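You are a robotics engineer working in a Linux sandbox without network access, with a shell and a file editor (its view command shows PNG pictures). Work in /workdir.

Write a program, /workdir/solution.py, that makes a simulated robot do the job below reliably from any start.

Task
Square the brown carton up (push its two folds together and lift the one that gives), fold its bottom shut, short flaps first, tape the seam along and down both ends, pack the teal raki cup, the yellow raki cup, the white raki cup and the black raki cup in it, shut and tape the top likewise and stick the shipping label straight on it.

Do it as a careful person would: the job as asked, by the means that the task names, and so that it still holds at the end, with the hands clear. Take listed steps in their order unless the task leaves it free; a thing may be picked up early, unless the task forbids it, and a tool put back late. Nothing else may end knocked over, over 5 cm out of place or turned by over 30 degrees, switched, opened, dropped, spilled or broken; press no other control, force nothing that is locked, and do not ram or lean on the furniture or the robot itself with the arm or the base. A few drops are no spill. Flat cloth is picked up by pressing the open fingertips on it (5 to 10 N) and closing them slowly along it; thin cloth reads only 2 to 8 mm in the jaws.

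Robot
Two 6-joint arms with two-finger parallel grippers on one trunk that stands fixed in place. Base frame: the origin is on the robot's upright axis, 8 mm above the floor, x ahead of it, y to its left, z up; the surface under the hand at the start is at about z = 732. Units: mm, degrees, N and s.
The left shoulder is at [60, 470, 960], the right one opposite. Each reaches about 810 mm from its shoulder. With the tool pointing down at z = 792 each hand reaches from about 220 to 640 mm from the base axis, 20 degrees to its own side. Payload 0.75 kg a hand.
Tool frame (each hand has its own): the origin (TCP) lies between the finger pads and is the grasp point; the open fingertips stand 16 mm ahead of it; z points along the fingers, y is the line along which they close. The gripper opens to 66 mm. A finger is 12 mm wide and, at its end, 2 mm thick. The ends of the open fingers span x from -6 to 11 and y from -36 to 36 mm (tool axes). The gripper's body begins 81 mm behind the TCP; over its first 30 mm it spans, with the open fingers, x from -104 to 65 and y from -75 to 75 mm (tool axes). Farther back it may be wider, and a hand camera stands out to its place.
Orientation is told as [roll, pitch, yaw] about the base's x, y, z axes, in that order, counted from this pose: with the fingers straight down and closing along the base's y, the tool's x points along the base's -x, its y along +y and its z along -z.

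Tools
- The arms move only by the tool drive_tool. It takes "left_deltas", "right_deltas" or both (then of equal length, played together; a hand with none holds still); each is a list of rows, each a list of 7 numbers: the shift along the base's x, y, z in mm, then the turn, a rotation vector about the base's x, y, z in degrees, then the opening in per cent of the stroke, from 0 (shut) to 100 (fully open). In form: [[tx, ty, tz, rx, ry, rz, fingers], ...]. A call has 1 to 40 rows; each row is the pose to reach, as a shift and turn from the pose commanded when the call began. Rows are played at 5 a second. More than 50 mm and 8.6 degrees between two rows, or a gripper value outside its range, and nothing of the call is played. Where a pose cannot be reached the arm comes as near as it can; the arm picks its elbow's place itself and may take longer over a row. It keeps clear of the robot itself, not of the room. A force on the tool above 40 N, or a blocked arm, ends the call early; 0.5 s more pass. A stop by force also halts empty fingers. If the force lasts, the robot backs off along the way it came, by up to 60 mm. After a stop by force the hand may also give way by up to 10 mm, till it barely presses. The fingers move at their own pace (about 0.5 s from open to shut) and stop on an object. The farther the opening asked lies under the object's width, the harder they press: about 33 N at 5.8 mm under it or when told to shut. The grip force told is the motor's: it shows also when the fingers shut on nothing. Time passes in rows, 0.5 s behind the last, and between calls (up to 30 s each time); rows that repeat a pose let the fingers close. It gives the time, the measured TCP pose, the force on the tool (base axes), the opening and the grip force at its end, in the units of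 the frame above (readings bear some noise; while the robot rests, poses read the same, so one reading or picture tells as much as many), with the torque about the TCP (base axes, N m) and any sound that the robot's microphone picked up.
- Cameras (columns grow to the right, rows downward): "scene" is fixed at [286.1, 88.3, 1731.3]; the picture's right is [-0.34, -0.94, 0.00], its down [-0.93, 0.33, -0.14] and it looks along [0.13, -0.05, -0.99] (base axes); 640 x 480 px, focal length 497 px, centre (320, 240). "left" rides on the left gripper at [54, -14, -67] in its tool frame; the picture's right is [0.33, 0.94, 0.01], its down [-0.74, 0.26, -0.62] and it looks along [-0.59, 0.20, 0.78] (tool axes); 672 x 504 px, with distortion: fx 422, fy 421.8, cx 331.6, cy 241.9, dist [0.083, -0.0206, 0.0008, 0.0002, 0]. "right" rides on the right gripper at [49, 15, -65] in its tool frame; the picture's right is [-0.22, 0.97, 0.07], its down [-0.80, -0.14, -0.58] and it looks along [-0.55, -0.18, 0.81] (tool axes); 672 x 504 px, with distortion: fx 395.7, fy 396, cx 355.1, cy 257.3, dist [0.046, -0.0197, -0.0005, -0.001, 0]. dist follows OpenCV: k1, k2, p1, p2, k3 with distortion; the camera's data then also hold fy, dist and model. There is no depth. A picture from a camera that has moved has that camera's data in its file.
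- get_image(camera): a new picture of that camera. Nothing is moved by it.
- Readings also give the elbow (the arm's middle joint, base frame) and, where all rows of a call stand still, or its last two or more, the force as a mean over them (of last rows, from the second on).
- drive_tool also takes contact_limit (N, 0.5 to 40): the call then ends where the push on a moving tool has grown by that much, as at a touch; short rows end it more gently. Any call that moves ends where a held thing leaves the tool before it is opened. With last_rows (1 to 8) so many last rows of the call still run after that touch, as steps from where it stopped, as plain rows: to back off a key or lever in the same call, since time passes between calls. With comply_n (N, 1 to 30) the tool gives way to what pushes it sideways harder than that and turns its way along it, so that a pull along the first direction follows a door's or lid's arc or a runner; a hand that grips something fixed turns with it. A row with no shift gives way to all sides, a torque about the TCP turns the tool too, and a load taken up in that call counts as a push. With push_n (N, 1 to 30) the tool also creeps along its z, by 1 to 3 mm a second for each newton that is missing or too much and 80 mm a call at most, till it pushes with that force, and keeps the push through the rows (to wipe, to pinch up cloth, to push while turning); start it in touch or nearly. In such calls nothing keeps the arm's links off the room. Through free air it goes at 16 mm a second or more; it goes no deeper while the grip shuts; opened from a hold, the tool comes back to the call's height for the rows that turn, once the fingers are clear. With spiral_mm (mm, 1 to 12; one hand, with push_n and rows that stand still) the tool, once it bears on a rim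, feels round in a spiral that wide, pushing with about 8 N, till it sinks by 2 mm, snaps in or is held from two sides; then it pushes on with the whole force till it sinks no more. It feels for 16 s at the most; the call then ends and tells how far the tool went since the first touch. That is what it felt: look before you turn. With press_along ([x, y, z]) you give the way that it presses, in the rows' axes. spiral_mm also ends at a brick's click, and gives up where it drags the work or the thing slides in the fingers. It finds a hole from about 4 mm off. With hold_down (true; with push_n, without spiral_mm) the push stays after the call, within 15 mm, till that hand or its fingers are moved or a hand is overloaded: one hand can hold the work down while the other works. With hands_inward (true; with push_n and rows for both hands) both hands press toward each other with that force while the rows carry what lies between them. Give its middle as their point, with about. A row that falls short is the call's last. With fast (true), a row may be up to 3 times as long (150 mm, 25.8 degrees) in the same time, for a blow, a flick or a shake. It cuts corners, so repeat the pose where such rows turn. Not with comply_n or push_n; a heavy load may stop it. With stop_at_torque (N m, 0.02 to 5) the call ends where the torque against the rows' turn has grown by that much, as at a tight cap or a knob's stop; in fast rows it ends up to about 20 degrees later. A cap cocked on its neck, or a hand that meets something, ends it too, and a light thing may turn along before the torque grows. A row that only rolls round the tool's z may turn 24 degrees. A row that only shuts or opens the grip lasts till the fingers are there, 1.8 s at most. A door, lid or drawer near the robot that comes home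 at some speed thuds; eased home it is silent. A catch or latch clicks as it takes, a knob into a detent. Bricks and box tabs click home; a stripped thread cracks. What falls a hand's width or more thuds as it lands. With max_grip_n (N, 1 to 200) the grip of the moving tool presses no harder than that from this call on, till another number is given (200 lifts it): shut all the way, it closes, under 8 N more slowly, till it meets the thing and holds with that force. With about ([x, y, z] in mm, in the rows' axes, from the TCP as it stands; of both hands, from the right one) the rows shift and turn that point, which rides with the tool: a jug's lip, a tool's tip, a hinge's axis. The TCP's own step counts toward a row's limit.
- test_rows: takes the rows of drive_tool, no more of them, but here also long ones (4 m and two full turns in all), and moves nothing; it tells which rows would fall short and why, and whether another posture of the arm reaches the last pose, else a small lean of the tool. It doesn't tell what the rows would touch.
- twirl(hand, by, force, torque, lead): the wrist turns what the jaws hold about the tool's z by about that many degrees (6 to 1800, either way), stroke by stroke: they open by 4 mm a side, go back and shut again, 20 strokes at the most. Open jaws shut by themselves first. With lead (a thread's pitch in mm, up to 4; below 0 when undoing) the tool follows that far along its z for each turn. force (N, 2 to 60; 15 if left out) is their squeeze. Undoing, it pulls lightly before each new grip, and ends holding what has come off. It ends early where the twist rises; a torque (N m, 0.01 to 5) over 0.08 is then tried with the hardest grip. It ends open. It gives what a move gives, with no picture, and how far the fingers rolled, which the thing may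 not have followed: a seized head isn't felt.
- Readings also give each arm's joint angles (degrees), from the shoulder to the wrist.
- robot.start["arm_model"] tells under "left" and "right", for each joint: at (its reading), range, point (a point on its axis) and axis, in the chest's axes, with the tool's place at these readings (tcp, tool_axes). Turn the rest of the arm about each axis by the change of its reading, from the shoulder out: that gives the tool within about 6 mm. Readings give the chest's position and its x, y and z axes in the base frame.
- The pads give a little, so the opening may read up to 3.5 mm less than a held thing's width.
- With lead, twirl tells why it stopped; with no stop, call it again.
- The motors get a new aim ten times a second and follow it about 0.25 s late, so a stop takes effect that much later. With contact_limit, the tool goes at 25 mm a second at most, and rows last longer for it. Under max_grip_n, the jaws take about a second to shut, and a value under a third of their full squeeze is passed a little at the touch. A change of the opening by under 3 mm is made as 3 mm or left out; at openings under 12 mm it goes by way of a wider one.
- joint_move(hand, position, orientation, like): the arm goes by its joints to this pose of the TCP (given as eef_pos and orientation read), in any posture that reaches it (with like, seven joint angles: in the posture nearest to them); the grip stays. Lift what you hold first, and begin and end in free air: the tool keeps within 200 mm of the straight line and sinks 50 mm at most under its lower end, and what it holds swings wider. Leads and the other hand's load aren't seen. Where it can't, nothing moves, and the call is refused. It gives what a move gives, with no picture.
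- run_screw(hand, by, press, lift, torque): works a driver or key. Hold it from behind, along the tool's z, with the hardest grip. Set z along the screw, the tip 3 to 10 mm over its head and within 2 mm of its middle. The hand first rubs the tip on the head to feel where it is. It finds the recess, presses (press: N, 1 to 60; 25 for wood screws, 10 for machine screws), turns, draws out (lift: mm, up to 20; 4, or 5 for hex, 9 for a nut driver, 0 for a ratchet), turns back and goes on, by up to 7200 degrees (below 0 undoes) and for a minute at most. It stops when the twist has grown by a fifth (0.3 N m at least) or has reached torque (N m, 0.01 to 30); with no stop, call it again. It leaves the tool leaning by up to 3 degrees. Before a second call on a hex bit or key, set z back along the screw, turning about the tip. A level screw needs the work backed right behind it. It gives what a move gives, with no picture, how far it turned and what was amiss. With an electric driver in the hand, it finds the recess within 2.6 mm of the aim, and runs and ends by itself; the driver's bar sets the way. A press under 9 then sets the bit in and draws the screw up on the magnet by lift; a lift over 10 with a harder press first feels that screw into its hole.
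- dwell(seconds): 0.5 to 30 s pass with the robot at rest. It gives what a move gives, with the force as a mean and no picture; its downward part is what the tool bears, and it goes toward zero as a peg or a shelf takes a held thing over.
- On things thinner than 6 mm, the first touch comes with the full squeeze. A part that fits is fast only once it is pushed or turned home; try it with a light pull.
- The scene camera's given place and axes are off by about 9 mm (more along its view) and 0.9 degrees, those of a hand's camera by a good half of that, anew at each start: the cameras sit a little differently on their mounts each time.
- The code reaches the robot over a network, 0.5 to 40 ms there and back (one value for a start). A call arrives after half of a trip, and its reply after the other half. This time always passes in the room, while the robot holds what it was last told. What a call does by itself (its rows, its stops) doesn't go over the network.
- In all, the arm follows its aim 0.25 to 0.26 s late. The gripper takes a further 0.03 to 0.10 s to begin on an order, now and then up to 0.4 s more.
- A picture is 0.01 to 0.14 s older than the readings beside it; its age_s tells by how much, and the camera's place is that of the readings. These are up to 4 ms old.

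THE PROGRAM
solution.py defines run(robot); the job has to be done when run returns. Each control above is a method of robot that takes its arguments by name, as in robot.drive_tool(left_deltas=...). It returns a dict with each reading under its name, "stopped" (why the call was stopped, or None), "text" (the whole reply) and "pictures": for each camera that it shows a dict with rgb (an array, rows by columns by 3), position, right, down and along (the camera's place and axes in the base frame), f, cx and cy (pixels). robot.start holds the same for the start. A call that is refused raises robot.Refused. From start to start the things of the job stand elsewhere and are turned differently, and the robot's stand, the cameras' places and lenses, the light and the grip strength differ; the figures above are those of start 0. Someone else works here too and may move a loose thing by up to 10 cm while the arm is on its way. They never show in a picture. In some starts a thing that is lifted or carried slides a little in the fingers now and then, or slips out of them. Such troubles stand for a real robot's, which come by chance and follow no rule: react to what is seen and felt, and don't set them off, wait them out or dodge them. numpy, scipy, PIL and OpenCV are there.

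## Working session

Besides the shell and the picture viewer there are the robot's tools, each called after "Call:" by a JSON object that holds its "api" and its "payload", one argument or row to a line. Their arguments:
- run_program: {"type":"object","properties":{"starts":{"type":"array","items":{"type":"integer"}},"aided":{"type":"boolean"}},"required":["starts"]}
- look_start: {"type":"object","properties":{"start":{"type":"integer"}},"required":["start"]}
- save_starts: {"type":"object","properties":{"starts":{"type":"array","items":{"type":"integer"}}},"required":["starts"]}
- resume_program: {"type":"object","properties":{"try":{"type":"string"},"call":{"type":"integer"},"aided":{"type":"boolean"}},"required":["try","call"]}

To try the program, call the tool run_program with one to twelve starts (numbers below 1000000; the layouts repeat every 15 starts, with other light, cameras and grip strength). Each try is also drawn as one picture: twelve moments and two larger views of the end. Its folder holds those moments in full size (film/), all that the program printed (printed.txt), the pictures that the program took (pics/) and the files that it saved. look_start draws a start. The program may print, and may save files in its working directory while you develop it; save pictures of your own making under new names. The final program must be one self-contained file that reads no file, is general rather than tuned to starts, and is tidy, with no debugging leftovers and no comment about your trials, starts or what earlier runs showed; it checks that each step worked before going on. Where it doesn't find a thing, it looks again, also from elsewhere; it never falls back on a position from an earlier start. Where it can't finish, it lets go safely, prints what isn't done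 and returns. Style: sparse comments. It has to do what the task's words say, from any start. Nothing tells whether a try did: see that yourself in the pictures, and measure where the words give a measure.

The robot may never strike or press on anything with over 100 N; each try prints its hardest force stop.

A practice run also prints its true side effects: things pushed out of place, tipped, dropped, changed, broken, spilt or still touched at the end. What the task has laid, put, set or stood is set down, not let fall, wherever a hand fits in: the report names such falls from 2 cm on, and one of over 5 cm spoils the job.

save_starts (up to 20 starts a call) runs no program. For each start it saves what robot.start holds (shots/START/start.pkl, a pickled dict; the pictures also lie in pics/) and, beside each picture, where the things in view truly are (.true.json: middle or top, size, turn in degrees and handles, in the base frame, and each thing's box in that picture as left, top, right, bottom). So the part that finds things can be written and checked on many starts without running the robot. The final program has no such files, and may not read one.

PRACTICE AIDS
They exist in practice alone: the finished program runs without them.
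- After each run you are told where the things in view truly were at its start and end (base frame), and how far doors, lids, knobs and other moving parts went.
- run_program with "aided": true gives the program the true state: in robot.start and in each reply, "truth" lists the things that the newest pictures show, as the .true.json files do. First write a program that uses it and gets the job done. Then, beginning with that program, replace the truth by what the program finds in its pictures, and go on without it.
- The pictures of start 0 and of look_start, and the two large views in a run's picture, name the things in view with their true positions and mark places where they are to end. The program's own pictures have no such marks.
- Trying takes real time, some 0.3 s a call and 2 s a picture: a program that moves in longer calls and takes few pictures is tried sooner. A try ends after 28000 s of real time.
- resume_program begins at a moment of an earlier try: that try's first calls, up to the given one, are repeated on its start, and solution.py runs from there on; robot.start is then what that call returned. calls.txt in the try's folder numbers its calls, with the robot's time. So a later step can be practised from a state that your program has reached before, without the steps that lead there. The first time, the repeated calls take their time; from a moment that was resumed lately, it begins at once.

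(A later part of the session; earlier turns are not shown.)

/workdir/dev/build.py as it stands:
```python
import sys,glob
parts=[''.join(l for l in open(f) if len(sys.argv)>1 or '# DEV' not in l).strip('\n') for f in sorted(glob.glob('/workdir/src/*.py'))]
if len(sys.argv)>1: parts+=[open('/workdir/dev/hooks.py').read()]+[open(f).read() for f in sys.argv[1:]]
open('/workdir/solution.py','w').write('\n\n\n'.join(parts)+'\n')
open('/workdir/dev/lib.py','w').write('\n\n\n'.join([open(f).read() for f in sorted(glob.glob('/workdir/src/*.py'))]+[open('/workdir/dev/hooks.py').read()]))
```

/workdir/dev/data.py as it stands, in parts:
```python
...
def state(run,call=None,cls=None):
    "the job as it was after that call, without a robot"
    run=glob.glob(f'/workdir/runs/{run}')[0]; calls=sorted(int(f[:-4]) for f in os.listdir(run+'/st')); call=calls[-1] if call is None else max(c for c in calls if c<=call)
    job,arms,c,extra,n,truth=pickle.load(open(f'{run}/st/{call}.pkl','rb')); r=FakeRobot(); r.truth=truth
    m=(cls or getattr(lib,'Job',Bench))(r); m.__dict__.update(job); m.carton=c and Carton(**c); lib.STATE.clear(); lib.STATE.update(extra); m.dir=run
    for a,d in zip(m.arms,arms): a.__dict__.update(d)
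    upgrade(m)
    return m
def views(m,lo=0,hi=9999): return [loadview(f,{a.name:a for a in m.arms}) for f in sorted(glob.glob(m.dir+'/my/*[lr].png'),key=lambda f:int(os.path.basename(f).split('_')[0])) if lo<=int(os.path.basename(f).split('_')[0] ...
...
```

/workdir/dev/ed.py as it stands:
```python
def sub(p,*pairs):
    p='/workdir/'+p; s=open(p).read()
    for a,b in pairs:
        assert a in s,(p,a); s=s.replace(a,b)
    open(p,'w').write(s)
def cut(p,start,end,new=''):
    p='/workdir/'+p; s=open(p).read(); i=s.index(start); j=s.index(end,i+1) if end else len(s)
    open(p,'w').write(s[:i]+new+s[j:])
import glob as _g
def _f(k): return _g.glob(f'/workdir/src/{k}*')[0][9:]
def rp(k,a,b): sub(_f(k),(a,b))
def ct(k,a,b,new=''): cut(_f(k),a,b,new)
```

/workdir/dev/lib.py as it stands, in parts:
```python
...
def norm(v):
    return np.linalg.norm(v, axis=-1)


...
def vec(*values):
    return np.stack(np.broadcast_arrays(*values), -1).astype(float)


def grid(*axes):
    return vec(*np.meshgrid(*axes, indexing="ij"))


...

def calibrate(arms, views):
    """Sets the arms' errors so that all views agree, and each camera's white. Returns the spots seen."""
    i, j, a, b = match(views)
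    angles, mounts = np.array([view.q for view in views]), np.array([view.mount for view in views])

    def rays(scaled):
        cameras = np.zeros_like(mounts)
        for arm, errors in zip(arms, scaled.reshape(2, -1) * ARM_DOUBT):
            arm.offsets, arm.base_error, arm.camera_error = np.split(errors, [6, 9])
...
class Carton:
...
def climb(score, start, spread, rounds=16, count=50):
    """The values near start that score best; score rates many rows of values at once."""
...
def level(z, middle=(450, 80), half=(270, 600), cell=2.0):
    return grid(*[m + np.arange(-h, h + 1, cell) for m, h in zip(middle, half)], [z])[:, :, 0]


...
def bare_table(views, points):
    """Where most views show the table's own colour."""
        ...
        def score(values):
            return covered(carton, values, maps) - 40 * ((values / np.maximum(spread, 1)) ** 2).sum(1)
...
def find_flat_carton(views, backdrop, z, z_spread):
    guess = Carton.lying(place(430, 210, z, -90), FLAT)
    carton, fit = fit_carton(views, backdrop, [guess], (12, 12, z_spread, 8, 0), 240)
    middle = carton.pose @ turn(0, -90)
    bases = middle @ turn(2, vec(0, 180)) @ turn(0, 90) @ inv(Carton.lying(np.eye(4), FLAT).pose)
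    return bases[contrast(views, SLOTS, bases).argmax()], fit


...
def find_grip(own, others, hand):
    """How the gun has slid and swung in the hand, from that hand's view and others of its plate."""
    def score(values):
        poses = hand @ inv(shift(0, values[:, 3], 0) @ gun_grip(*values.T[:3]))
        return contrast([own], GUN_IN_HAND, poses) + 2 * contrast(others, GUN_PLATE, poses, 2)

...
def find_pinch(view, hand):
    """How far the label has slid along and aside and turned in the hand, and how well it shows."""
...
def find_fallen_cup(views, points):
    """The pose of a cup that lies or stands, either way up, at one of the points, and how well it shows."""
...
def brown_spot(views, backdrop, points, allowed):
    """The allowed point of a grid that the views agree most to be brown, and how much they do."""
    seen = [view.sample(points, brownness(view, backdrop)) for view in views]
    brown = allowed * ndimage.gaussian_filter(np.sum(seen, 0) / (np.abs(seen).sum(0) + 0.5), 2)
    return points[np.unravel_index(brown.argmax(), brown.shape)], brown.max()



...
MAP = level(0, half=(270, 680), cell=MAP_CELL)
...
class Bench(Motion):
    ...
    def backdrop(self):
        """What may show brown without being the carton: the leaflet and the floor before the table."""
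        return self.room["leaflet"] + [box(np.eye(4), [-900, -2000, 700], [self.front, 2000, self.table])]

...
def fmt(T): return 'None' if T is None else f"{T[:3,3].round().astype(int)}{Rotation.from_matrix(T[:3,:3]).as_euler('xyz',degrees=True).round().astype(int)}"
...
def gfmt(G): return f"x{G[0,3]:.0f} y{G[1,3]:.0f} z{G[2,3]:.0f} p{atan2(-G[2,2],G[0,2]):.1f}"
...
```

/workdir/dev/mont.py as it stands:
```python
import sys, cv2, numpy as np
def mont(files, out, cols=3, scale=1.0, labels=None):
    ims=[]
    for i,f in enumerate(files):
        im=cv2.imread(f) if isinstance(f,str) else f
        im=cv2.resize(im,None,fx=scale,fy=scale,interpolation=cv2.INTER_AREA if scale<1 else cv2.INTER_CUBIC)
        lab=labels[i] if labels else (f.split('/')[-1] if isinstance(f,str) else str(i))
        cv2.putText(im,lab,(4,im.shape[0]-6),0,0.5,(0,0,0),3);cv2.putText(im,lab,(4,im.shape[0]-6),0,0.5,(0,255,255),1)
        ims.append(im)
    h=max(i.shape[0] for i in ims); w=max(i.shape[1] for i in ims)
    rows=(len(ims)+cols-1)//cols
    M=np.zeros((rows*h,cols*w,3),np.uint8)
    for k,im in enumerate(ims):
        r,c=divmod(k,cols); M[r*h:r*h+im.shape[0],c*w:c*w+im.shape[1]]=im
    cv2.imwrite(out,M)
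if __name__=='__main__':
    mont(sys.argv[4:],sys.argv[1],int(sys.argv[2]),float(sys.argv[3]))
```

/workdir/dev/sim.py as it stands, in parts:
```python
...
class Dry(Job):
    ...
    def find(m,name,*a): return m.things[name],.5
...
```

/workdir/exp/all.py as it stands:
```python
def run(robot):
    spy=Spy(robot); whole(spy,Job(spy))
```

Call:
{"api": "run_program", "payload": {
  "starts": [105,106,107,108,110,111,112,113,115,118]
}}

```text
start 105: the program ran to its end; ended at 1999 s after 900 calls; force stops 0; side effects: none; picture: runs/117_start105/film.png
truly, at the start (base frame, mm): brown carton middle [459.0, 319.0, 734.0], turned -112.0 degrees; teal raki cup middle [612.0, 187.0, 757.0], turned 126.0 degrees; brown carton inside top [422.0, 334.0, 805.0], turned -112.0 degrees; yellow raki cup middle [536.0, -60.0, 757.0], turned 58.0 degrees; white raki cup middle [313.0, -170.0, 757.0], turned 67.0 degrees; black raki cup middle [346.0, 64.0, 757.0], turned 167.0 degrees; shipping label middle [425.0, -184.0, 807.0], turned -102.0 degrees; brown carton left bottom flap middle [397.0, 371.0, 740.0], turned to 0.0 degrees (shut 90.0, open 0.0); brown carton front bottom flap middle [384.0, 349.0, 734.0], turned to 0.0 degrees (shut 90.0, open 0.0); brown carton left wall middle [469.0, 342.0, 740.0], turned to 2.0 degrees (shut 90.0, open 0.0); brown carton back bottom flap middle [331.0, 220.0, 742.0], turned to 0.0 degrees (shut 90.0, open 0.0); brown carton back wall middle [406.0, 189.0, 742.0], turned to 178.0 degrees (shut 90.0, open 0.0); brown carton right wall middle [397.0, 166.0, 736.0], turned to 2.0 degrees (shut 90.0, open 0.0); brown carton left top flap middle [540.0, 313.0, 740.0], turned to 0.0 degrees (shut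 90.0, open 0.0); brown carton front top flap middle [534.0, 288.0, 734.0], turned to 0.0 degrees (shut 90.0, open 0.0); brown carton back top flap middle [482.0, 158.0, 742.0], turned to 0.0 degrees (shut 90.0, open 0.0)
truly, at the end (base frame, mm): brown carton middle [480.0, 31.0, 779.0], turned -131.0 degrees; shipping label middle [447.0, 62.0, 827.0], turned -41.0 degrees; red tape gun middle [479.0, 523.0, 761.0], turned 58.0 degrees; blue t-shirt middle [509.0, -494.0, 758.0], its own corners (two of the hem, then the upper outer ends) [[454.0, -517.0, 737.0], [479.0, -470.0, 734.0], [519.0, -527.0, 733.0], [506.0, -348.0, 739.0]], the middle of its top edge [548.0, -455.0, 734.0], 20% lying open; clay leaf middle [452.0, 741.0, 760.0], turned -45.0 degrees; loop handle middle [490.0, 769.0, 770.0], turned -30.0 degrees; slate slab middle [426.0, 798.0, 744.0], turned -89.0 degrees
truly, parts that move: brown carton left bottom flap turns from 90 (shut) to 0 (open) degrees: 0 at the start, 0 to 105.5 on the way, 89.7 at the end; brown carton front bottom flap turns from 90 (shut) to 0 (open) degrees: 0 at the start, -0.2 to 90.3 on the way, 90 at the end; brown carton left wall turns from 90 (shut) to 0 (open) degrees: 2 at the start, 2 to 135 on the way, 89.6 at the end; brown carton back bottom flap turns from 90 (shut) to 0 (open) degrees: 0 at the start, -8.5 to 90.4 on the way, 90 at the end; brown carton back wall turns from 90 (shut) to 0 (open) degrees: 178 at the start, 45 to 178 on the way, 90.4 at the end; brown carton right wall turns from 90 (shut) to 0 (open) degrees: 2 at the start, 2 to 91.3 on the way, 89.6 at the end; brown carton left top flap turns from 90 (shut) to 0 (open) degrees: 0 at the start, 0 to 107.2 on the way, 90 at the end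; brown carton front top flap turns from 90 (shut) to 0 (open) degrees: 0 at the start, -9.9 to 90.4 on the way, 90.3 at the end

start 106: the program ran to its end; ended at 1843 s after 796 calls; force stops 0; side effects: none; picture: runs/117_start106/film.png
truly, at the start (base frame, mm): teal raki cup middle [432.0, -163.0, 759.0], turned 63.0 degrees; brown carton inside top [460.0, 289.0, 808.0], turned -108.0 degrees; yellow raki cup middle [378.0, 8.0, 759.0], turned -8.0 degrees; white raki cup middle [311.0, -171.0, 759.0], turned 150.0 degrees; black raki cup middle [465.0, -69.0, 759.0], turned 8.0 degrees; shipping label middle [581.0, -146.0, 809.0], turned -113.0 degrees; brown carton back bottom flap middle [378.0, 168.0, 745.0], turned to 0.0 degrees (shut 90.0, open 0.0); brown carton right bottom flap middle [374.0, 143.0, 738.0], turned to -0.0 degrees (shut 90.0, open 0.0); brown carton back wall middle [456.0, 143.0, 745.0], turned to 178.0 degrees (shut 90.0, open 0.0); brown carton right wall middle [448.0, 119.0, 738.0], turned to 2.0 degrees (shut 90.0, open 0.0); brown carton front bottom flap middle [421.0, 301.0, 736.0], turned to 0.0 degrees (shut 90.0, open 0.0); brown carton left bottom flap middle [432.0, 324.0, 742.0], turned to 0.0 degrees (shut 90.0, open 0.0); brown carton back top flap middle [533.0, 119.0, 745.0], turned to 0.0 degrees (shut 90.0, open 0.0); brown carton left wall middle [506.0, 301.0, 742.0], turned to 2.0 degrees (shut 90.0, open 0.0); brown carton front top flap middle [576.0, 252.0, 736.0], turned to 0.0 degrees (shut 90.0, open 0.0); brown carton left top flap middle [579.0, 277.0, 742.0], turned to 0.0 degrees (shut 90.0, open 0.0)
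truly, at the end (base frame, mm): brown carton middle [474.0, 25.0, 782.0], turned -132.0 degrees; shipping label middle [445.0, 55.0, 829.0], turned -41.0 degrees; red tape gun middle [429.0, 496.0, 763.0], turned 18.0 degrees; clay rosette middle [337.0, 699.0, 764.0], turned -86.0 degrees; clay leaf middle [419.0, 705.0, 763.0], turned -86.0 degrees; blue t-shirt middle [566.0, -540.0, 761.0], its own corners (two of the hem, then the upper outer ends) [[512.0, -567.0, 740.0], [535.0, -519.0, 736.0], [577.0, -573.0, 735.0], [555.0, -395.0, 741.0]], the middle of its top edge [603.0, -500.0, 736.0], 20% lying open; clay rosette middle [332.0, 781.0, 764.0], turned -86.0 degrees; loop handle middle [500.0, 710.0, 775.0], turned 4.0 degrees; slate slab middle [416.0, 746.0, 747.0], turned -86.0 degrees
truly, parts that move: brown carton back bottom flap turns from 90 (shut) to 0 (open) degrees: 0 at the start, -8.9 to 90.4 on the way, 90 at the end; brown carton right bottom flap turns from 90 (shut) to 0 (open) degrees: -0 at the start, -0 to 107.3 on the way, 89.7 at the end; brown carton back wall turns from 90 (shut) to 0 (open) degrees: 178 at the start, 45 to 178 on the way, 90.4 at the end; brown carton right wall turns from 90 (shut) to 0 (open) degrees: 2 at the start, 2 to 135 on the way, 89.6 at the end; brown carton front bottom flap turns from 90 (shut) to 0 (open) degrees: 0 at the start, 0 to 90.3 on the way, 90 at the end; brown carton left bottom flap turns from 90 (shut) to 0 (open) degrees: 0 at the start, 0 to 105.8 on the way, 89.7 at the end; brown carton back top flap turns from 90 (shut) to 0 (open) degrees: 0 at the start, -0.4 to 90.3 on the way, 90.2 at the end; brown carton left wall turns from 90 (shut) to 0 (open) degrees: 2 at the start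, 2 to 135 on the way, 89.6 at the end

start 107: the program ran to its end; ended at 1986 s after 849 calls; force stops 0; side effects: none; picture: runs/117_start107/film.png
truly, at the start (base frame, mm): teal raki cup middle [293.0, -21.0, 759.0], turned 92.0 degrees; brown carton inside top [313.0, 206.0, 807.0], turned -17.0 degrees; yellow raki cup middle [289.0, 56.0, 759.0], turned -7.0 degrees; white raki cup middle [538.0, -15.0, 759.0], turned -163.0 degrees; black raki cup middle [279.0, -201.0, 759.0], turned -142.0 degrees; shipping label middle [467.0, -158.0, 809.0], turned -69.0 degrees; brown carton back wall middle [459.0, 204.0, 744.0], turned to 178.0 degrees (shut 90.0, open 0.0); brown carton back top flap middle [482.0, 282.0, 744.0], turned to 0.0 degrees (shut 90.0, open 0.0); brown carton back bottom flap middle [435.0, 126.0, 744.0], turned to 0.0 degrees (shut 90.0, open 0.0); brown carton left wall middle [301.0, 252.0, 742.0], turned to 2.0 degrees (shut 90.0, open 0.0); brown carton front top flap middle [348.0, 322.0, 735.0], turned to -0.0 degrees (shut 90.0, open 0.0); brown carton left top flap middle [323.0, 326.0, 742.0], turned to 0.0 degrees (shut 90.0, open 0.0); label feeder middle [491.0, -148.0, 771.0], turned -69.0 degrees; brown carton right bottom flap middle [460.0, 123.0, 738.0], turned to -0.0 degrees (shut 90.0, open 0.0); brown carton front bottom flap middle [301.0, 166.0, 735.0], turned to -0.0 degrees (shut 90.0, open 0.0); brown carton left bottom flap middle [278.0, 177.0, 742.0], turned to 0.0 degrees (shut 90.0, open 0.0)
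truly, at the end (base frame, mm): brown carton middle [482.0, 27.0, 781.0], turned -133.0 degrees; shipping label middle [450.0, 60.0, 829.0], turned -42.0 degrees; blue t-shirt middle [401.0, -504.0, 760.0], its own corners (two of the hem, then the upper outer ends) [[345.0, -524.0, 739.0], [373.0, -479.0, 735.0], [408.0, -538.0, 735.0], [408.0, -359.0, 741.0]], the middle of its top edge [443.0, -469.0, 735.0], 20% lying open; red tape gun middle [446.0, 458.0, 763.0], turned -44.0 degrees; slate slab middle [410.0, 790.0, 746.0], turned -93.0 degrees; clay leaf middle [412.0, 829.0, 763.0], turned -93.0 degrees; loop handle middle [489.0, 806.0, 773.0], turned 1.0 degrees
truly, parts that move: brown carton back wall turns from 90 (shut) to 0 (open) degrees: 178 at the start, 45 to 178 on the way, 90.7 at the end; brown carton back top flap turns from 90 (shut) to 0 (open) degrees: 0 at the start, -4.1 to 90.3 on the way, 90.2 at the end; brown carton back bottom flap turns from 90 (shut) to 0 (open) degrees: 0 at the start, -9.8 to 90.4 on the way, 90 at the end; brown carton left wall turns from 90 (shut) to 0 (open) degrees: 2 at the start, 2 to 135 on the way, 89.3 at the end; brown carton front top flap turns from 90 (shut) to 0 (open) degrees: -0 at the start, -9.5 to 90.4 on the way, 90.3 at the end; brown carton left top flap turns from 90 (shut) to 0 (open) degrees: 0 at the start, 0 to 104 on the way, 90 at the end; brown carton right bottom flap turns from 90 (shut) to 0 (open) degrees: -0 at the start, -0.1 to 104.3 on the way, 89.7 at the end; brown carton front bottom flap turns from 90 (shut) to 0 (open) degrees: -0 at the start, -0.7 to 90.3 on the way, 90 at the end

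start 108: the program ran to its end; ended at 1821 s after 787 calls; force stops 0; side effects: none; picture: runs/117_start108/film.png
truly, at the start (base frame, mm): brown carton middle [471.0, 156.0, 741.0], turned -95.0 degrees; teal raki cup middle [430.0, -141.0, 765.0], turned 25.0 degrees; brown carton inside top [432.0, 160.0, 813.0], turned -95.0 degrees; yellow raki cup middle [452.0, -264.0, 765.0], turned 112.0 degrees; white raki cup middle [488.0, -180.0, 765.0], turned 62.0 degrees; black raki cup middle [478.0, -359.0, 765.0], turned 111.0 degrees; shipping label middle [593.0, -312.0, 815.0], turned -50.0 degrees; brown carton back bottom flap middle [377.0, 25.0, 750.0], turned to 0.0 degrees (shut 90.0, open 0.0); brown carton front bottom flap middle [390.0, 164.0, 741.0], turned to -0.0 degrees (shut 90.0, open 0.0); brown carton left bottom flap middle [397.0, 189.0, 748.0], turned to 0.0 degrees (shut 90.0, open 0.0); brown carton right bottom flap middle [379.0, -1.0, 744.0], turned to -0.0 degrees (shut 90.0, open 0.0); brown carton back wall middle [458.0, 17.0, 750.0], turned to 178.0 degrees (shut 90.0, open 0.0); brown carton left wall middle [474.0, 181.0, 748.0], turned to 2.0 degrees (shut 90.0, open 0.0); brown carton right wall middle [456.0, -8.0, 744.0], turned to 2.0 degrees (shut 90.0, open 0.0); brown carton back top flap middle [539.0, 9.0, 750.0], turned to 0.0 degrees (shut 90.0, open 0.0); brown carton left top flap middle [551.0, 174.0, 748.0], turned to 0.0 degrees (shut 90.0, open 0.0)
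truly, at the end (base frame, mm): brown carton middle [484.0, 21.0, 787.0], turned -133.0 degrees; shipping label middle [452.0, 53.0, 835.0], turned -42.0 degrees; red tape gun middle [483.0, 383.0, 769.0], turned 8.0 degrees; blue t-shirt middle [614.0, -647.0, 766.0], its own corners (two of the hem, then the upper outer ends) [[562.0, -676.0, 745.0], [582.0, -627.0, 741.0], [627.0, -679.0, 741.0], [595.0, -502.0, 747.0]], the middle of its top edge [649.0, -605.0, 741.0], 20% lying open
truly, parts that move: brown carton back bottom flap turns from 90 (shut) to 0 (open) degrees: 0 at the start, -12.4 to 90.4 on the way, 90 at the end; brown carton front bottom flap turns from 90 (shut) to 0 (open) degrees: -0 at the start, -0 to 90.3 on the way, 90 at the end; brown carton left bottom flap turns from 90 (shut) to 0 (open) degrees: 0 at the start, 0 to 106 on the way, 89.7 at the end; brown carton right bottom flap turns from 90 (shut) to 0 (open) degrees: -0 at the start, -0 to 105.8 on the way, 89.7 at the end; brown carton back wall turns from 90 (shut) to 0 (open) degrees: 178 at the start, 45 to 178 on the way, 90.5 at the end; brown carton left wall turns from 90 (shut) to 0 (open) degrees: 2 at the start, 2 to 135 on the way, 89.5 at the end; brown carton right wall turns from 90 (shut) to 0 (open) degrees: 2 at the start, 2 to 91.4 on the way, 89.5 at the end; brown carton back top flap turns from 90 (shut) to 0 (open) degrees: 0 at the start, -3.2 to 90.3 on the way, 90.2 at the end

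start 110: the program ran to its end; ended at 2227 s after 971 calls; force stops 0; side effects: none; picture: runs/117_start110/film.png
truly, at the start (base frame, mm): brown carton middle [326.0, 15.0, 740.0], turned 21.0 degrees; teal raki cup middle [298.0, -161.0, 764.0], turned 113.0 degrees; brown carton inside top [340.0, -22.0, 812.0], turned 21.0 degrees; yellow raki cup middle [400.0, -148.0, 764.0], turned -28.0 degrees; white raki cup middle [349.0, -213.0, 764.0], turned 1.0 degrees; black raki cup middle [569.0, -76.0, 764.0], turned 83.0 degrees; shipping label middle [517.0, -218.0, 814.0], turned -75.0 degrees; brown carton left wall middle [302.0, 6.0, 746.0], turned to 2.0 degrees (shut 90.0, open 0.0); brown carton left top flap middle [274.0, 78.0, 746.0], turned to 0.0 degrees (shut 90.0, open 0.0); brown carton front top flap middle [296.0, 91.0, 740.0], turned to -0.0 degrees (shut 90.0, open 0.0); brown carton back wall middle [456.0, 65.0, 749.0], turned to 178.0 degrees (shut 90.0, open 0.0); brown carton left bottom flap middle [330.0, -67.0, 746.0], turned to 0.0 degrees (shut 90.0, open 0.0); brown carton front bottom flap middle [355.0, -61.0, 740.0], turned to -0.0 degrees (shut 90.0, open 0.0); brown carton back top flap middle [427.0, 141.0, 749.0], turned to 0.0 degrees (shut 90.0, open 0.0); brown carton back bottom flap middle [485.0, -11.0, 749.0], turned to 0.0 degrees (shut 90.0, open 0.0); label feeder middle [542.0, -211.0, 776.0], turned -75.0 degrees
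truly, at the end (base frame, mm): brown carton middle [478.0, 31.0, 786.0], turned -132.0 degrees; shipping label middle [447.0, 62.0, 833.0], turned -42.0 degrees; red tape gun middle [391.0, 370.0, 767.0], turned -32.0 degrees; blue t-shirt middle [499.0, -577.0, 765.0], its own corners (two of the hem, then the upper outer ends) [[446.0, -605.0, 744.0], [467.0, -556.0, 740.0], [511.0, -610.0, 739.0], [485.0, -432.0, 745.0]], the middle of its top edge [535.0, -536.0, 740.0], 20% lying open
truly, parts that move: brown carton left wall turns from 90 (shut) to 0 (open) degrees: 2 at the start, 2 to 135 on the way, 89.7 at the end; brown carton left top flap turns from 90 (shut) to 0 (open) degrees: 0 at the start, 0 to 113.3 on the way, 90 at the end; brown carton front top flap turns from 90 (shut) to 0 (open) degrees: -0 at the start, -7.7 to 90.4 on the way, 90.3 at the end; brown carton back wall turns from 90 (shut) to 0 (open) degrees: 178 at the start, 45 to 178 on the way, 90.3 at the end; brown carton left bottom flap turns from 90 (shut) to 0 (open) degrees: 0 at the start, 0 to 105.4 on the way, 89.7 at the end; brown carton front bottom flap turns from 90 (shut) to 0 (open) degrees: -0 at the start, -0.1 to 90.3 on the way, 90 at the end; brown carton back top flap turns from 90 (shut) to 0 (open) degrees: 0 at the start, -6.2 to 90.3 on the way, 90.2 at the end; brown carton back bottom flap turns from 90 (shut) to 0 (open) degrees: 0 at the start, -7.3 to 90.4 on the way, 90 at the end

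start 111: the program ran to its end; ended at 1897 s after 810 calls; force stops 0; side effects: none; picture: runs/117_start111/film.png
truly, at the start (base frame, mm): brown carton middle [390.0, 214.0, 749.0], turned -59.0 degrees; teal raki cup middle [431.0, -74.0, 773.0], turned -154.0 degrees; brown carton inside top [356.0, 194.0, 821.0], turned -59.0 degrees; yellow raki cup middle [589.0, -26.0, 773.0], turned -177.0 degrees; white raki cup middle [358.0, -27.0, 773.0], turned 64.0 degrees; black raki cup middle [519.0, -14.0, 773.0], turned 145.0 degrees; shipping label middle [560.0, -167.0, 823.0], turned -120.0 degrees; brown carton left wall middle [377.0, 236.0, 756.0], turned to 2.0 degrees (shut 90.0, open 0.0); brown carton left bottom flap middle [311.0, 195.0, 756.0], turned to 0.0 degrees (shut 90.0, open 0.0); brown carton front bottom flap middle [320.0, 172.0, 749.0], turned to -0.0 degrees (shut 90.0, open 0.0); brown carton left top flap middle [443.0, 276.0, 756.0], turned to 0.0 degrees (shut 90.0, open 0.0); brown carton front top flap middle [459.0, 257.0, 749.0], turned to -0.0 degrees (shut 90.0, open 0.0); brown carton back wall middle [463.0, 95.0, 758.0], turned to 178.0 degrees (shut 90.0, open 0.0); brown carton back bottom flap middle [394.0, 53.0, 758.0], turned to 0.0 degrees (shut 90.0, open 0.0); brown carton back top flap middle [532.0, 137.0, 758.0], turned to 0.0 degrees (shut 90.0, open 0.0); label feeder middle [583.0, -180.0, 785.0], turned -120.0 degrees
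truly, at the end (base frame, mm): brown carton middle [484.0, 27.0, 795.0], turned -132.0 degrees; shipping label middle [452.0, 58.0, 842.0], turned -41.0 degrees; blue t-shirt middle [509.0, -532.0, 774.0], its own corners (two of the hem, then the upper outer ends) [[454.0, -555.0, 753.0], [479.0, -509.0, 749.0], [518.0, -566.0, 749.0], [507.0, -386.0, 755.0]], the middle of its top edge [548.0, -494.0, 749.0], 20% lying open; clay rosette middle [359.0, 719.0, 777.0], turned -90.0 degrees; red tape gun middle [502.0, 513.0, 776.0], turned -7.0 degrees; clay leaf middle [437.0, 720.0, 777.0], turned -90.0 degrees; loop handle middle [516.0, 720.0, 789.0], turned 0.0 degrees; clay rosette middle [358.0, 801.0, 777.0], turned -90.0 degrees; slate slab middle [437.0, 760.0, 760.0], turned -90.0 degrees; clay leaf middle [437.0, 801.0, 777.0], turned -90.0 degrees
truly, parts that move: brown carton left wall turns from 90 (shut) to 0 (open) degrees: 2 at the start, 2 to 135 on the way, 89.7 at the end; brown carton left bottom flap turns from 90 (shut) to 0 (open) degrees: 0 at the start, 0 to 107.2 on the way, 89.7 at the end; brown carton front bottom flap turns from 90 (shut) to 0 (open) degrees: -0 at the start, -0 to 90.3 on the way, 90 at the end; brown carton left top flap turns from 90 (shut) to 0 (open) degrees: 0 at the start, 0 to 105.1 on the way, 90 at the end; brown carton front top flap turns from 90 (shut) to 0 (open) degrees: -0 at the start, -7.3 to 90.4 on the way, 90.3 at the end; brown carton back wall turns from 90 (shut) to 0 (open) degrees: 178 at the start, 45 to 178 on the way, 90.3 at the end; brown carton back bottom flap turns from 90 (shut) to 0 (open) degrees: 0 at the start, -7.8 to 90.4 on the way, 90 at the end; brown carton back top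 flap turns from 90 (shut) to 0 (open) degrees: 0 at the start, -8.1 to 90.3 on the way, 90.2 at the end

start 112: the program did not end by itself; ended at 220 s after 108 calls; force stops 0; side effects: none; picture: runs/117_start112/film.png
truly, at the start (base frame, mm): brown carton middle [472.0, 71.0, 751.0], turned -90.0 degrees; teal raki cup middle [374.0, -305.0, 774.0], turned -58.0 degrees; brown carton inside top [432.0, 71.0, 823.0], turned -90.0 degrees; yellow raki cup middle [446.0, -394.0, 774.0], turned 70.0 degrees; white raki cup middle [393.0, -216.0, 774.0], turned 126.0 degrees; black raki cup middle [278.0, -176.0, 774.0], turned 14.0 degrees; shipping label middle [570.0, -307.0, 825.0], turned -116.0 degrees; brown carton front bottom flap middle [390.0, 70.0, 751.0], turned to 0.0 degrees (shut 90.0, open 0.0); brown carton left bottom flap middle [394.0, 96.0, 758.0], turned to 0.0 degrees (shut 90.0, open 0.0); brown carton back bottom flap middle [391.0, -69.0, 760.0], turned to 0.0 degrees (shut 90.0, open 0.0); brown carton left wall middle [472.0, 96.0, 758.0], turned to 2.0 degrees (shut 90.0, open 0.0); brown carton right bottom flap middle [395.0, -95.0, 754.0], turned to -0.0 degrees (shut 90.0, open 0.0); brown carton back wall middle [473.0, -69.0, 760.0], turned to 178.0 degrees (shut 90.0, open 0.0); brown carton right wall middle [473.0, -94.0, 754.0], turned to 2.0 degrees (shut 90.0, open 0.0); brown carton left top flap middle [549.0, 97.0, 758.0], turned to 0.0 degrees (shut 90.0, open 0.0); brown carton front top flap middle [553.0, 71.0, 751.0], turned to 0.0 degrees (shut 90.0, open 0.0)
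truly, at the end (base frame, mm): teal raki cup middle [374.0, -305.0, 774.0], turned -58.0 degrees; brown carton inside top [432.0, 71.0, 823.0], turned -90.0 degrees; yellow raki cup middle [446.0, -394.0, 774.0], turned 70.0 degrees; white raki cup middle [393.0, -216.0, 774.0], turned 126.0 degrees; black raki cup middle [278.0, -176.0, 774.0], turned 14.0 degrees; shipping label middle [570.0, -307.0, 825.0], turned -116.0 degrees; blue t-shirt middle [442.0, -719.0, 776.0], its own corners (two of the hem, then the upper outer ends) [[386.0, -739.0, 755.0], [414.0, -694.0, 751.0], [450.0, -753.0, 751.0], [447.0, -573.0, 757.0]], the middle of its top edge [483.0, -683.0, 751.0], 20% lying open; red tape gun middle [500.0, 289.0, 779.0], turned 14.0 degrees; label feeder middle [594.0, -319.0, 787.0], turned -116.0 degrees
truly, parts that move: brown carton front bottom flap turns from 90 (shut) to 0 (open) degrees: 0 at the start, 0 to 0 on the way, 0 at the end; brown carton left bottom flap turns from 90 (shut) to 0 (open) degrees: 0 at the start, 0 to 0 on the way, 0 at the end; brown carton back bottom flap turns from 90 (shut) to 0 (open) degrees: 0 at the start, 0 to 0 on the way, 0 at the end; brown carton left wall turns from 90 (shut) to 0 (open) degrees: 2 at the start, 2 to 2 on the way, 2 at the end; brown carton right bottom flap turns from 90 (shut) to 0 (open) degrees: -0 at the start, -0 to -0 on the way, -0 at the end; brown carton back wall turns from 90 (shut) to 0 (open) degrees: 178 at the start, 178 to 178 on the way, 178 at the end; brown carton right wall turns from 90 (shut) to 0 (open) degrees: 2 at the start, 2 to 2 on the way, 2 at the end; brown carton left top flap turns from 90 (shut) to 0 (open) degrees: 0 at the start, 0 to 0 on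 the way, 0 at the end

start 113: the program ran to its end; ended at 1926 s after 847 calls; force stops 0; side effects: none; picture: runs/117_start113/film.png
truly, at the start (base frame, mm): brown carton middle [497.0, 267.0, 748.0], turned -110.0 degrees; teal raki cup middle [452.0, -5.0, 772.0], turned 129.0 degrees; brown carton inside top [460.0, 280.0, 819.0], turned -110.0 degrees; yellow raki cup middle [489.0, -66.0, 772.0], turned 131.0 degrees; white raki cup middle [411.0, -99.0, 772.0], turned 158.0 degrees; black raki cup middle [325.0, -15.0, 772.0], turned -65.0 degrees; shipping label middle [525.0, -204.0, 821.0], turned -90.0 degrees; brown carton left bottom flap middle [433.0, 317.0, 754.0], turned to 0.0 degrees (shut 90.0, open 0.0); brown carton front bottom flap middle [420.0, 294.0, 748.0], turned to 0.0 degrees (shut 90.0, open 0.0); brown carton left wall middle [505.0, 291.0, 754.0], turned to 2.0 degrees (shut 90.0, open 0.0); brown carton back bottom flap middle [373.0, 163.0, 756.0], turned to 0.0 degrees (shut 90.0, open 0.0); brown carton left top flap middle [578.0, 264.0, 754.0], turned to 0.0 degrees (shut 90.0, open 0.0); brown carton front top flap middle [574.0, 239.0, 748.0], turned to 0.0 degrees (shut 90.0, open 0.0); brown carton back wall middle [450.0, 135.0, 756.0], turned to 178.0 degrees (shut 90.0, open 0.0); brown carton right bottom flap middle [368.0, 138.0, 750.0], turned to -0.0 degrees (shut 90.0, open 0.0); brown carton right wall middle [441.0, 111.0, 750.0], turned to 2.0 degrees (shut 90.0, open 0.0)
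truly, at the end (base frame, mm): brown carton middle [477.0, 28.0, 793.0], turned -133.0 degrees; shipping label middle [447.0, 58.0, 841.0], turned -42.0 degrees; red tape gun middle [467.0, 544.0, 775.0], turned 15.0 degrees; blue t-shirt middle [554.0, -511.0, 772.0], its own corners (two of the hem, then the upper outer ends) [[500.0, -536.0, 751.0], [524.0, -489.0, 748.0], [565.0, -545.0, 747.0], [548.0, -366.0, 753.0]], the middle of its top edge [592.0, -472.0, 748.0], 20% lying open; slate slab middle [444.0, 778.0, 759.0], turned -88.0 degrees
truly, parts that move: brown carton left bottom flap turns from 90 (shut) to 0 (open) degrees: 0 at the start, 0 to 104.4 on the way, 89.7 at the end; brown carton front bottom flap turns from 90 (shut) to 0 (open) degrees: 0 at the start, -0.4 to 90.3 on the way, 90 at the end; brown carton left wall turns from 90 (shut) to 0 (open) degrees: 2 at the start, 2 to 135 on the way, 89.7 at the end; brown carton back bottom flap turns from 90 (shut) to 0 (open) degrees: 0 at the start, -7.9 to 90.4 on the way, 90 at the end; brown carton left top flap turns from 90 (shut) to 0 (open) degrees: 0 at the start, 0 to 105 on the way, 90 at the end; brown carton front top flap turns from 90 (shut) to 0 (open) degrees: 0 at the start, -8.4 to 90.4 on the way, 90.3 at the end; brown carton back wall turns from 90 (shut) to 0 (open) degrees: 178 at the start, 45 to 178 on the way, 90.3 at the end; brown carton right bottom flap turns from 90 (shut) to 0 (open) degrees: -0 at the start, -0 to 106.1 on the way, 89.7 at the end

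start 115: the program ran to its end; ended at 1876 s after 836 calls; force stops 0; side effects: none; picture: runs/117_start115/film.png
truly, at the start (base frame, mm): brown carton middle [445.0, 216.0, 736.0], turned -46.0 degrees; teal raki cup middle [511.0, -132.0, 759.0], turned 174.0 degrees; brown carton inside top [416.0, 189.0, 808.0], turned -46.0 degrees; yellow raki cup middle [383.0, -344.0, 759.0], turned 33.0 degrees; white raki cup middle [429.0, -16.0, 759.0], turned -61.0 degrees; black raki cup middle [330.0, -137.0, 759.0], turned 114.0 degrees; shipping label middle [552.0, -290.0, 810.0], turned -76.0 degrees; brown carton left bottom flap middle [372.0, 181.0, 743.0], turned to 0.0 degrees (shut 90.0, open 0.0); brown carton front bottom flap middle [386.0, 160.0, 736.0], turned to -0.0 degrees (shut 90.0, open 0.0); label feeder middle [578.0, -284.0, 772.0], turned -76.0 degrees; brown carton left wall middle [428.0, 234.0, 743.0], turned to 2.0 degrees (shut 90.0, open 0.0); brown carton back bottom flap middle [483.0, 59.0, 745.0], turned to 0.0 degrees (shut 90.0, open 0.0); brown carton right bottom flap middle [503.0, 43.0, 739.0], turned to -0.0 degrees (shut 90.0, open 0.0); brown carton back wall middle [542.0, 115.0, 745.0], turned to 178.0 degrees (shut 90.0, open 0.0); brown carton left top flap middle [484.0, 288.0, 743.0], turned to 0.0 degrees (shut 90.0, open 0.0); brown carton front top flap middle [504.0, 272.0, 736.0], turned to -0.0 degrees (shut 90.0, open 0.0)
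truly, at the end (base frame, mm): brown carton middle [491.0, 18.0, 782.0], turned -132.0 degrees; shipping label middle [459.0, 50.0, 829.0], turned -42.0 degrees; blue t-shirt middle [490.0, -612.0, 761.0], its own corners (two of the hem, then the upper outer ends) [[433.0, -629.0, 740.0], [463.0, -585.0, 736.0], [496.0, -646.0, 736.0], [503.0, -466.0, 742.0]], the middle of its top edge [533.0, -578.0, 736.0], 20% lying open; red tape gun middle [569.0, 460.0, 763.0], turned -9.0 degrees; slate slab middle [552.0, 682.0, 746.0], turned -96.0 degrees
truly, parts that move: brown carton left bottom flap turns from 90 (shut) to 0 (open) degrees: 0 at the start, 0 to 105.1 on the way, 89.7 at the end; brown carton front bottom flap turns from 90 (shut) to 0 (open) degrees: -0 at the start, -0 to 90.4 on the way, 90 at the end; brown carton left wall turns from 90 (shut) to 0 (open) degrees: 2 at the start, 2 to 135 on the way, 89.6 at the end; brown carton back bottom flap turns from 90 (shut) to 0 (open) degrees: 0 at the start, -13 to 90.4 on the way, 90 at the end; brown carton right bottom flap turns from 90 (shut) to 0 (open) degrees: -0 at the start, -0.1 to 105.8 on the way, 89.7 at the end; brown carton back wall turns from 90 (shut) to 0 (open) degrees: 178 at the start, 45 to 178 on the way, 90.4 at the end; brown carton left top flap turns from 90 (shut) to 0 (open) degrees: 0 at the start, 0 to 105.4 on the way, 90 at the end; brown carton front top flap turns from 90 (shut) to 0 (open) degrees: -0 at the start, -12.5 to 90.4 on the way, 90.3 at the end

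start 118: the program ran to its end; ended at 2391 s after 1045 calls; force stops 0; side effects: none; picture: runs/117_start118/film.png
truly, at the start (base frame, mm): brown carton middle [476.0, 282.0, 746.0], turned -79.0 degrees; teal raki cup middle [432.0, -302.0, 770.0], turned 134.0 degrees; brown carton inside top [437.0, 274.0, 818.0], turned -79.0 degrees; yellow raki cup middle [517.0, 2.0, 770.0], turned -104.0 degrees; white raki cup middle [355.0, -33.0, 770.0], turned -45.0 degrees; black raki cup middle [342.0, 139.0, 770.0], turned 177.0 degrees; shipping label middle [603.0, -181.0, 820.0], turned -103.0 degrees; brown carton left bottom flap middle [395.0, 291.0, 752.0], turned to 0.0 degrees (shut 90.0, open 0.0); brown carton front bottom flap middle [396.0, 266.0, 746.0], turned to -0.0 degrees (shut 90.0, open 0.0); brown carton left wall middle [471.0, 306.0, 752.0], turned to 2.0 degrees (shut 90.0, open 0.0); brown carton back bottom flap middle [423.0, 129.0, 755.0], turned to 0.0 degrees (shut 90.0, open 0.0); brown carton right bottom flap middle [432.0, 105.0, 749.0], turned to -0.0 degrees (shut 90.0, open 0.0); brown carton back wall middle [503.0, 145.0, 755.0], turned to 178.0 degrees (shut 90.0, open 0.0); brown carton left top flap middle [547.0, 322.0, 752.0], turned to 0.0 degrees (shut 90.0, open 0.0); brown carton front top flap middle [555.0, 298.0, 746.0], turned to -0.0 degrees (shut 90.0, open 0.0); brown carton back top flap middle [583.0, 160.0, 755.0], turned to 0.0 degrees (shut 90.0, open 0.0)
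truly, at the end (base frame, mm): shipping label middle [443.0, 62.0, 839.0], turned -42.0 degrees; clay rosette middle [448.0, 676.0, 774.0], turned -74.0 degrees; red tape gun middle [505.0, 473.0, 773.0], turned 12.0 degrees; clay rosette middle [426.0, 749.0, 774.0], turned -74.0 degrees; blue t-shirt middle [554.0, -578.0, 771.0], its own corners (two of the hem, then the upper outer ends) [[500.0, -602.0, 750.0], [524.0, -555.0, 746.0], [564.0, -612.0, 745.0], [550.0, -432.0, 751.0]], the middle of its top edge [593.0, -539.0, 746.0], 20% lying open; clay leaf middle [522.0, 698.0, 775.0], turned -74.0 degrees; slate slab middle [511.0, 734.0, 758.0], turned -74.0 degrees; clay leaf middle [500.0, 771.0, 775.0], turned -74.0 degrees; loop handle middle [595.0, 720.0, 785.0], turned 16.0 degrees
truly, parts that move: brown carton left bottom flap turns from 90 (shut) to 0 (open) degrees: 0 at the start, 0 to 104.2 on the way, 89.7 at the end; brown carton front bottom flap turns from 90 (shut) to 0 (open) degrees: -0 at the start, -0 to 90.3 on the way, 90 at the end; brown carton left wall turns from 90 (shut) to 0 (open) degrees: 2 at the start, 2 to 135 on the way, 89.9 at the end; brown carton back bottom flap turns from 90 (shut) to 0 (open) degrees: 0 at the start, -9.9 to 90.4 on the way, 90 at the end; brown carton right bottom flap turns from 90 (shut) to 0 (open) degrees: -0 at the start, -0.1 to 106.9 on the way, 89.7 at the end; brown carton back wall turns from 90 (shut) to 0 (open) degrees: 178 at the start, 45 to 178 on the way, 90.1 at the end; brown carton left top flap turns from 90 (shut) to 0 (open) degrees: 0 at the start, 0 to 105.7 on the way, 90 at the end; brown carton front top flap turns from 90 (shut) to 0 (open) degrees: -0 at the start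, -9.4 to 90.4 on the way, 90.3 at the end
```

```bash
cd /workdir; for d in runs/117_*; do echo "$d: $(tail -20 $d/printed.txt)"; done
```

```text
runs/117_start105: 
runs/117_start106: 
runs/117_start107: 
runs/117_start108: 
runs/117_start110: 
runs/117_start111: 
runs/117_start112: 
runs/117_start113: 
runs/117_start115: 
runs/117_start118: 
```

```bash
cd /workdir && ls -la runs/117_start112 runs/117_start112/pics | head -40; tail -5 runs/117_start112/calls.txt; nproc; free -m; ps aux --sort=-%cpu | head -5 | cut -c1-200; ls -ld --time-style=full-iso runs/117_*/calls.txt; df -h /workdir | tail -1
```

```text
runs/117_start112:
total 1524
drwxr-xr-x   4 agent agent    4096 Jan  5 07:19 .
drwxr-xr-x 199 agent agent    4096 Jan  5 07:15 ..
-rw-r--r--   1 agent agent    2082 Jan  1  1970 calls.txt
drwxr-xr-x   2 agent agent    4096 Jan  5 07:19 film
-rw-r--r--   1 agent agent 1426252 Jan  1  1970 film.png
drwxr-xr-x   2 agent agent    4096 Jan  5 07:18 pics
-rw-r--r--   1 agent agent       0 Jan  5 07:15 printed.txt
-rw-r--r--   1 agent agent  107447 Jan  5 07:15 solution.py

runs/117_start112/pics:
total 13328
drwxr-xr-x 2 agent agent   4096 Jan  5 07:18 .
drwxr-xr-x 4 agent agent   4096 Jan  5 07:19 ..
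-rw-r--r-- 1 agent agent    273 Jan  1  1970 000_left.json
-rw-r--r-- 1 agent agent 505225 Jan  1  1970 000_left.png
-rw-r--r-- 1 agent agent    277 Jan  1  1970 000_right.json
-rw-r--r-- 1 agent agent 382536 Jan  1  1970 000_right.png
-rw-r--r-- 1 agent agent    196 Jan  1  1970 000_scene.json
-rw-r--r-- 1 agent agent 525739 Jan  1  1970 000_scene.png
-rw-r--r-- 1 agent agent    277 Jan  1  1970 010_left.json
-rw-r--r-- 1 agent agent 502143 Jan  1  1970 010_left.png
-rw-r--r-- 1 agent agent    276 Jan  1  1970 013_left.json
-rw-r--r-- 1 agent agent 494567 Jan  1  1970 013_left.png
-rw-r--r-- 1 agent agent    276 Jan  1  1970 018_left.json
-rw-r--r-- 1 agent agent 501861 Jan  1  1970 018_left.png
-rw-r--r-- 1 agent agent    278 Jan  1  1970 023_left.json
-rw-r--r-- 1 agent agent 494336 Jan  1  1970 023_left.png
-rw-r--r-- 1 agent agent    278 Jan  1  1970 030_right.json
-rw-r--r-- 1 agent agent 362277 Jan  1  1970 030_right.png
-rw-r--r-- 1 agent agent    274 Jan  1  1970 033_right.json
-rw-r--r-- 1 agent agent 367999 Jan  1  1970 033_right.png
-rw-r--r-- 1 agent agent    276 Jan  1  1970 037_right.json
-rw-r--r-- 1 agent agent 378350 Jan  1  1970 037_right.png
-rw-r--r-- 1 agent agent    276 Jan  1  1970 041_right.json
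-rw-r--r-- 1 agent agent 396823 Jan  1  1970 041_right.png
-rw-r--r-- 1 agent agent    273 Jan  1  1970 045_right.json
-rw-r--r-- 1 agent agent 352614 Jan  1  1970 045_right.png
-rw-r--r-- 1 agent agent    275 Jan  1  1970 052_left.json
104 208.9 s drive_tool
105 209.9 s dwell
106 209.9 s get_image
107 218.5 s drive_tool
108 219.8 s drive_tool
2
               total        used        free      shared  buff/cache   available
Mem:            3984         408        3344          13         516        3576
Swap:              0           0           0
USER       PID %CPU %MEM    VSZ   RSS TTY      STAT START   TIME COMMAND
root     14968  0.4  0.0      0     0 ?        I    Jan04   3:04 [kdamond.0]
root         1  0.4  0.3  67384 15408 ?        S<Ll Jan04   6:05 /process_api --firecracker-init --addr 0.0.0.0:2024 --max-ws-buffer-size 32768 --block-local-connections --log-vsock-port 5002 --contro
root     21954  0.0  0.0      0     0 ?        I    08:03   0:00 [kworker/0:0-virtio_vsock]
-rw-r--r-- 1 agent agent 19673 1970-01-01 00:00:00.000000000 +0000 runs/117_start105/calls.txt
-rw-r--r-- 1 agent agent 17339 1970-01-01 00:00:00.000000000 +0000 runs/117_start106/calls.txt
-rw-r--r-- 1 agent agent 18574 1970-01-01 00:00:00.000000000 +0000 runs/117_start107/calls.txt
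-rw-r--r-- 1 agent agent 17157 1970-01-01 00:00:00.000000000 +0000 runs/117_start108/calls.txt
-rw-r--r-- 1 agent agent 21314 1970-01-01 00:00:00.000000000 +0000 runs/117_start110/calls.txt
-rw-r--r-- 1 agent agent 17689 1970-01-01 00:00:00.000000000 +0000 runs/117_start111/calls.txt
-rw-r--r-- 1 agent agent  2082 1970-01-01 00:00:00.000000000 +0000 runs/117_start112/calls.txt
-rw-r--r-- 1 agent agent 18481 1970-01-01 00:00:00.000000000 +0000 runs/117_start113/calls.txt
-rw-r--r-- 1 agent agent 18212 1970-01-01 00:00:00.000000000 +0000 runs/117_start115/calls.txt
-rw-r--r-- 1 agent agent 22915 1970-01-01 00:00:00.000000000 +0000 runs/117_start118/calls.txt
/dev/vda        252G   16G   66G  20% /
```

```bash
cd /workdir && cat > dev/tmem.py <<'E'
from data import *
import tracemalloc,resource
def t(name,f):
    tracemalloc.start(); t0=time.process_time(); r=f(); print(name,round(tracemalloc.get_traced_memory()[1]/1e6),'MB',round(time.process_time()-t0,1),'s',flush=True); tracemalloc.stop(); return r
print('base rss',resource.getrusage(0).ru_maxrss//1000)
m=state('116_start100',150); V=t('views',lambda:views(m,0,110)); print(len(V))
t('calibrate',lambda:calibrate(m.arms,V))
t('flat',lambda:find_flat_carton(V[:9],m.backdrop(),742,6))
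for n in('gun','label','teal'): r=t(n,lambda:m.find(n,V,level(m.table))); print(fmt(r[0]),r[1])
t('bare',lambda:bare_table(V,MAP+m.table*Z))
t('brown',lambda:brown_spot(V[:9],m.backdrop(),MAP+m.table*Z,m.bare))
t('fallen',lambda:find_fallen_cup(V[:3],grid(np.arange(-70, 71, 4)+400, np.arange(-44, 45, 4), [740]).reshape(-1, 3)))
m=state('116_start100',332); V=views(m,321,333); r=t('grip',lambda:find_grip(V[-1],V[-3:-1],m.left.pose)); print(gfmt(r[0]),r[1])
t('pinch',lambda:find_pinch(V[0],m.left.pose))
print('rss',resource.getrusage(0).ru_maxrss//1000)
E
cd dev; python tmem.py; /usr/bin/env bash -c "python - <<'E'
import resource,runpy,sys
sys.argv=['sim.py','[5]']; runpy.run_path('sim.py',run_name='__main__'); print('rss',resource.getrusage(0).ru_maxrss//1000)
E" | tail -2
```

```text
base rss 124
views 155 MB 0.7 s
27
calibrate 128 MB 15.1 s
flat 50 MB 5.2 s
gun 718 MB 4.9 s
[456 466 764][  0   0 -11] 0.46288984698084584
label 248 MB 1.7 s
[ 548 -287  810][ 0  0 15] 0.500106688635857
teal 36 MB 1.1 s
[ 503 -131  735][0 0 0] 0.6469134500455191
bare 13 MB 0.1 s
brown 12 MB 0.1 s
fallen 27 MB 3.9 s
grip 760 MB 2.2 s
x48 y-1 z1 p47.5 1.7626928
pinch 60 MB 0.1 s
rss 1021
layout 5 5 436 calls 31 s
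rss 612
```

```bash
cd /workdir && python - <<'E'
import sys; sys.path.insert(0,'dev')
from ed import *
rp('45',"""    fits = []
    for yaw in yaws:""","""    best, best_yaw = -1, 0
    for yaw in yaws:""")
rp('45',"""        fits.append(ndimage.gaussian_filter(fftconvolve(found, stamp[::-1, ::-1], "same").real, 0.6))
    return np.max(fits, 0), np.asarray(yaws)[np.argmax(fits, 0)]""","""        fit = ndimage.gaussian_filter(fftconvolve(found, stamp[::-1, ::-1], "same").real, 0.6)
        best, best_yaw = np.maximum(best, fit), np.where(fit > best, yaw, best_yaw)
    return best, best_yaw""")
rp('50',"""    best = climb(score, tries[score(tries).argmax()], vec(1, 1, 1, 1))""","""    scores = np.concatenate([score(part) for part in np.array_split(tries, 30)])
    best = climb(score, tries[scores.argmax()], vec(1, 1, 1, 1))""")
rp('25',"""    return (norm(a[0][..., :, None, :] - b[0][..., None, :, :]) - a[1][:, None] - b[1]).min((-1, -2))""",
"""    (middles, radii), (others, other_radii) = a, b
    gaps = [(norm(others - middles[..., k, None, :]) - other_radii).min(-1) - radius for k, radius in enumerate(radii)]
    return np.min(gaps, 0)""")
E
python dev/build.py exp/all.py; cd dev; python tmem.py;  python - <<'E' | tail -2
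import resource,runpy,sys
sys.argv=['sim.py','[5,2]']; runpy.run_path('sim.py',run_name='__main__'); print('rss',resource.getrusage(0).ru_maxrss//1000)
E
```

```text
base rss 124
views 155 MB 0.7 s
27
calibrate 128 MB 16.0 s
flat 50 MB 5.5 s
gun 44 MB 4.9 s
[456 466 764][  0   0 -11] 0.46288984698084584
label 36 MB 1.9 s
[ 548 -287  810][ 0  0 15] 0.500106688635857
teal 36 MB 1.3 s
[ 503 -131  735][0 0 0] 0.6469134500455191
bare 13 MB 0.1 s
brown 12 MB 0.1 s
fallen 27 MB 4.1 s
grip 39 MB 1.5 s
x48 y-1 z1 p47.5 1.7626928
pinch 60 MB 0.1 s
rss 377
layout 2 2 434 calls 34 s
rss 144
```

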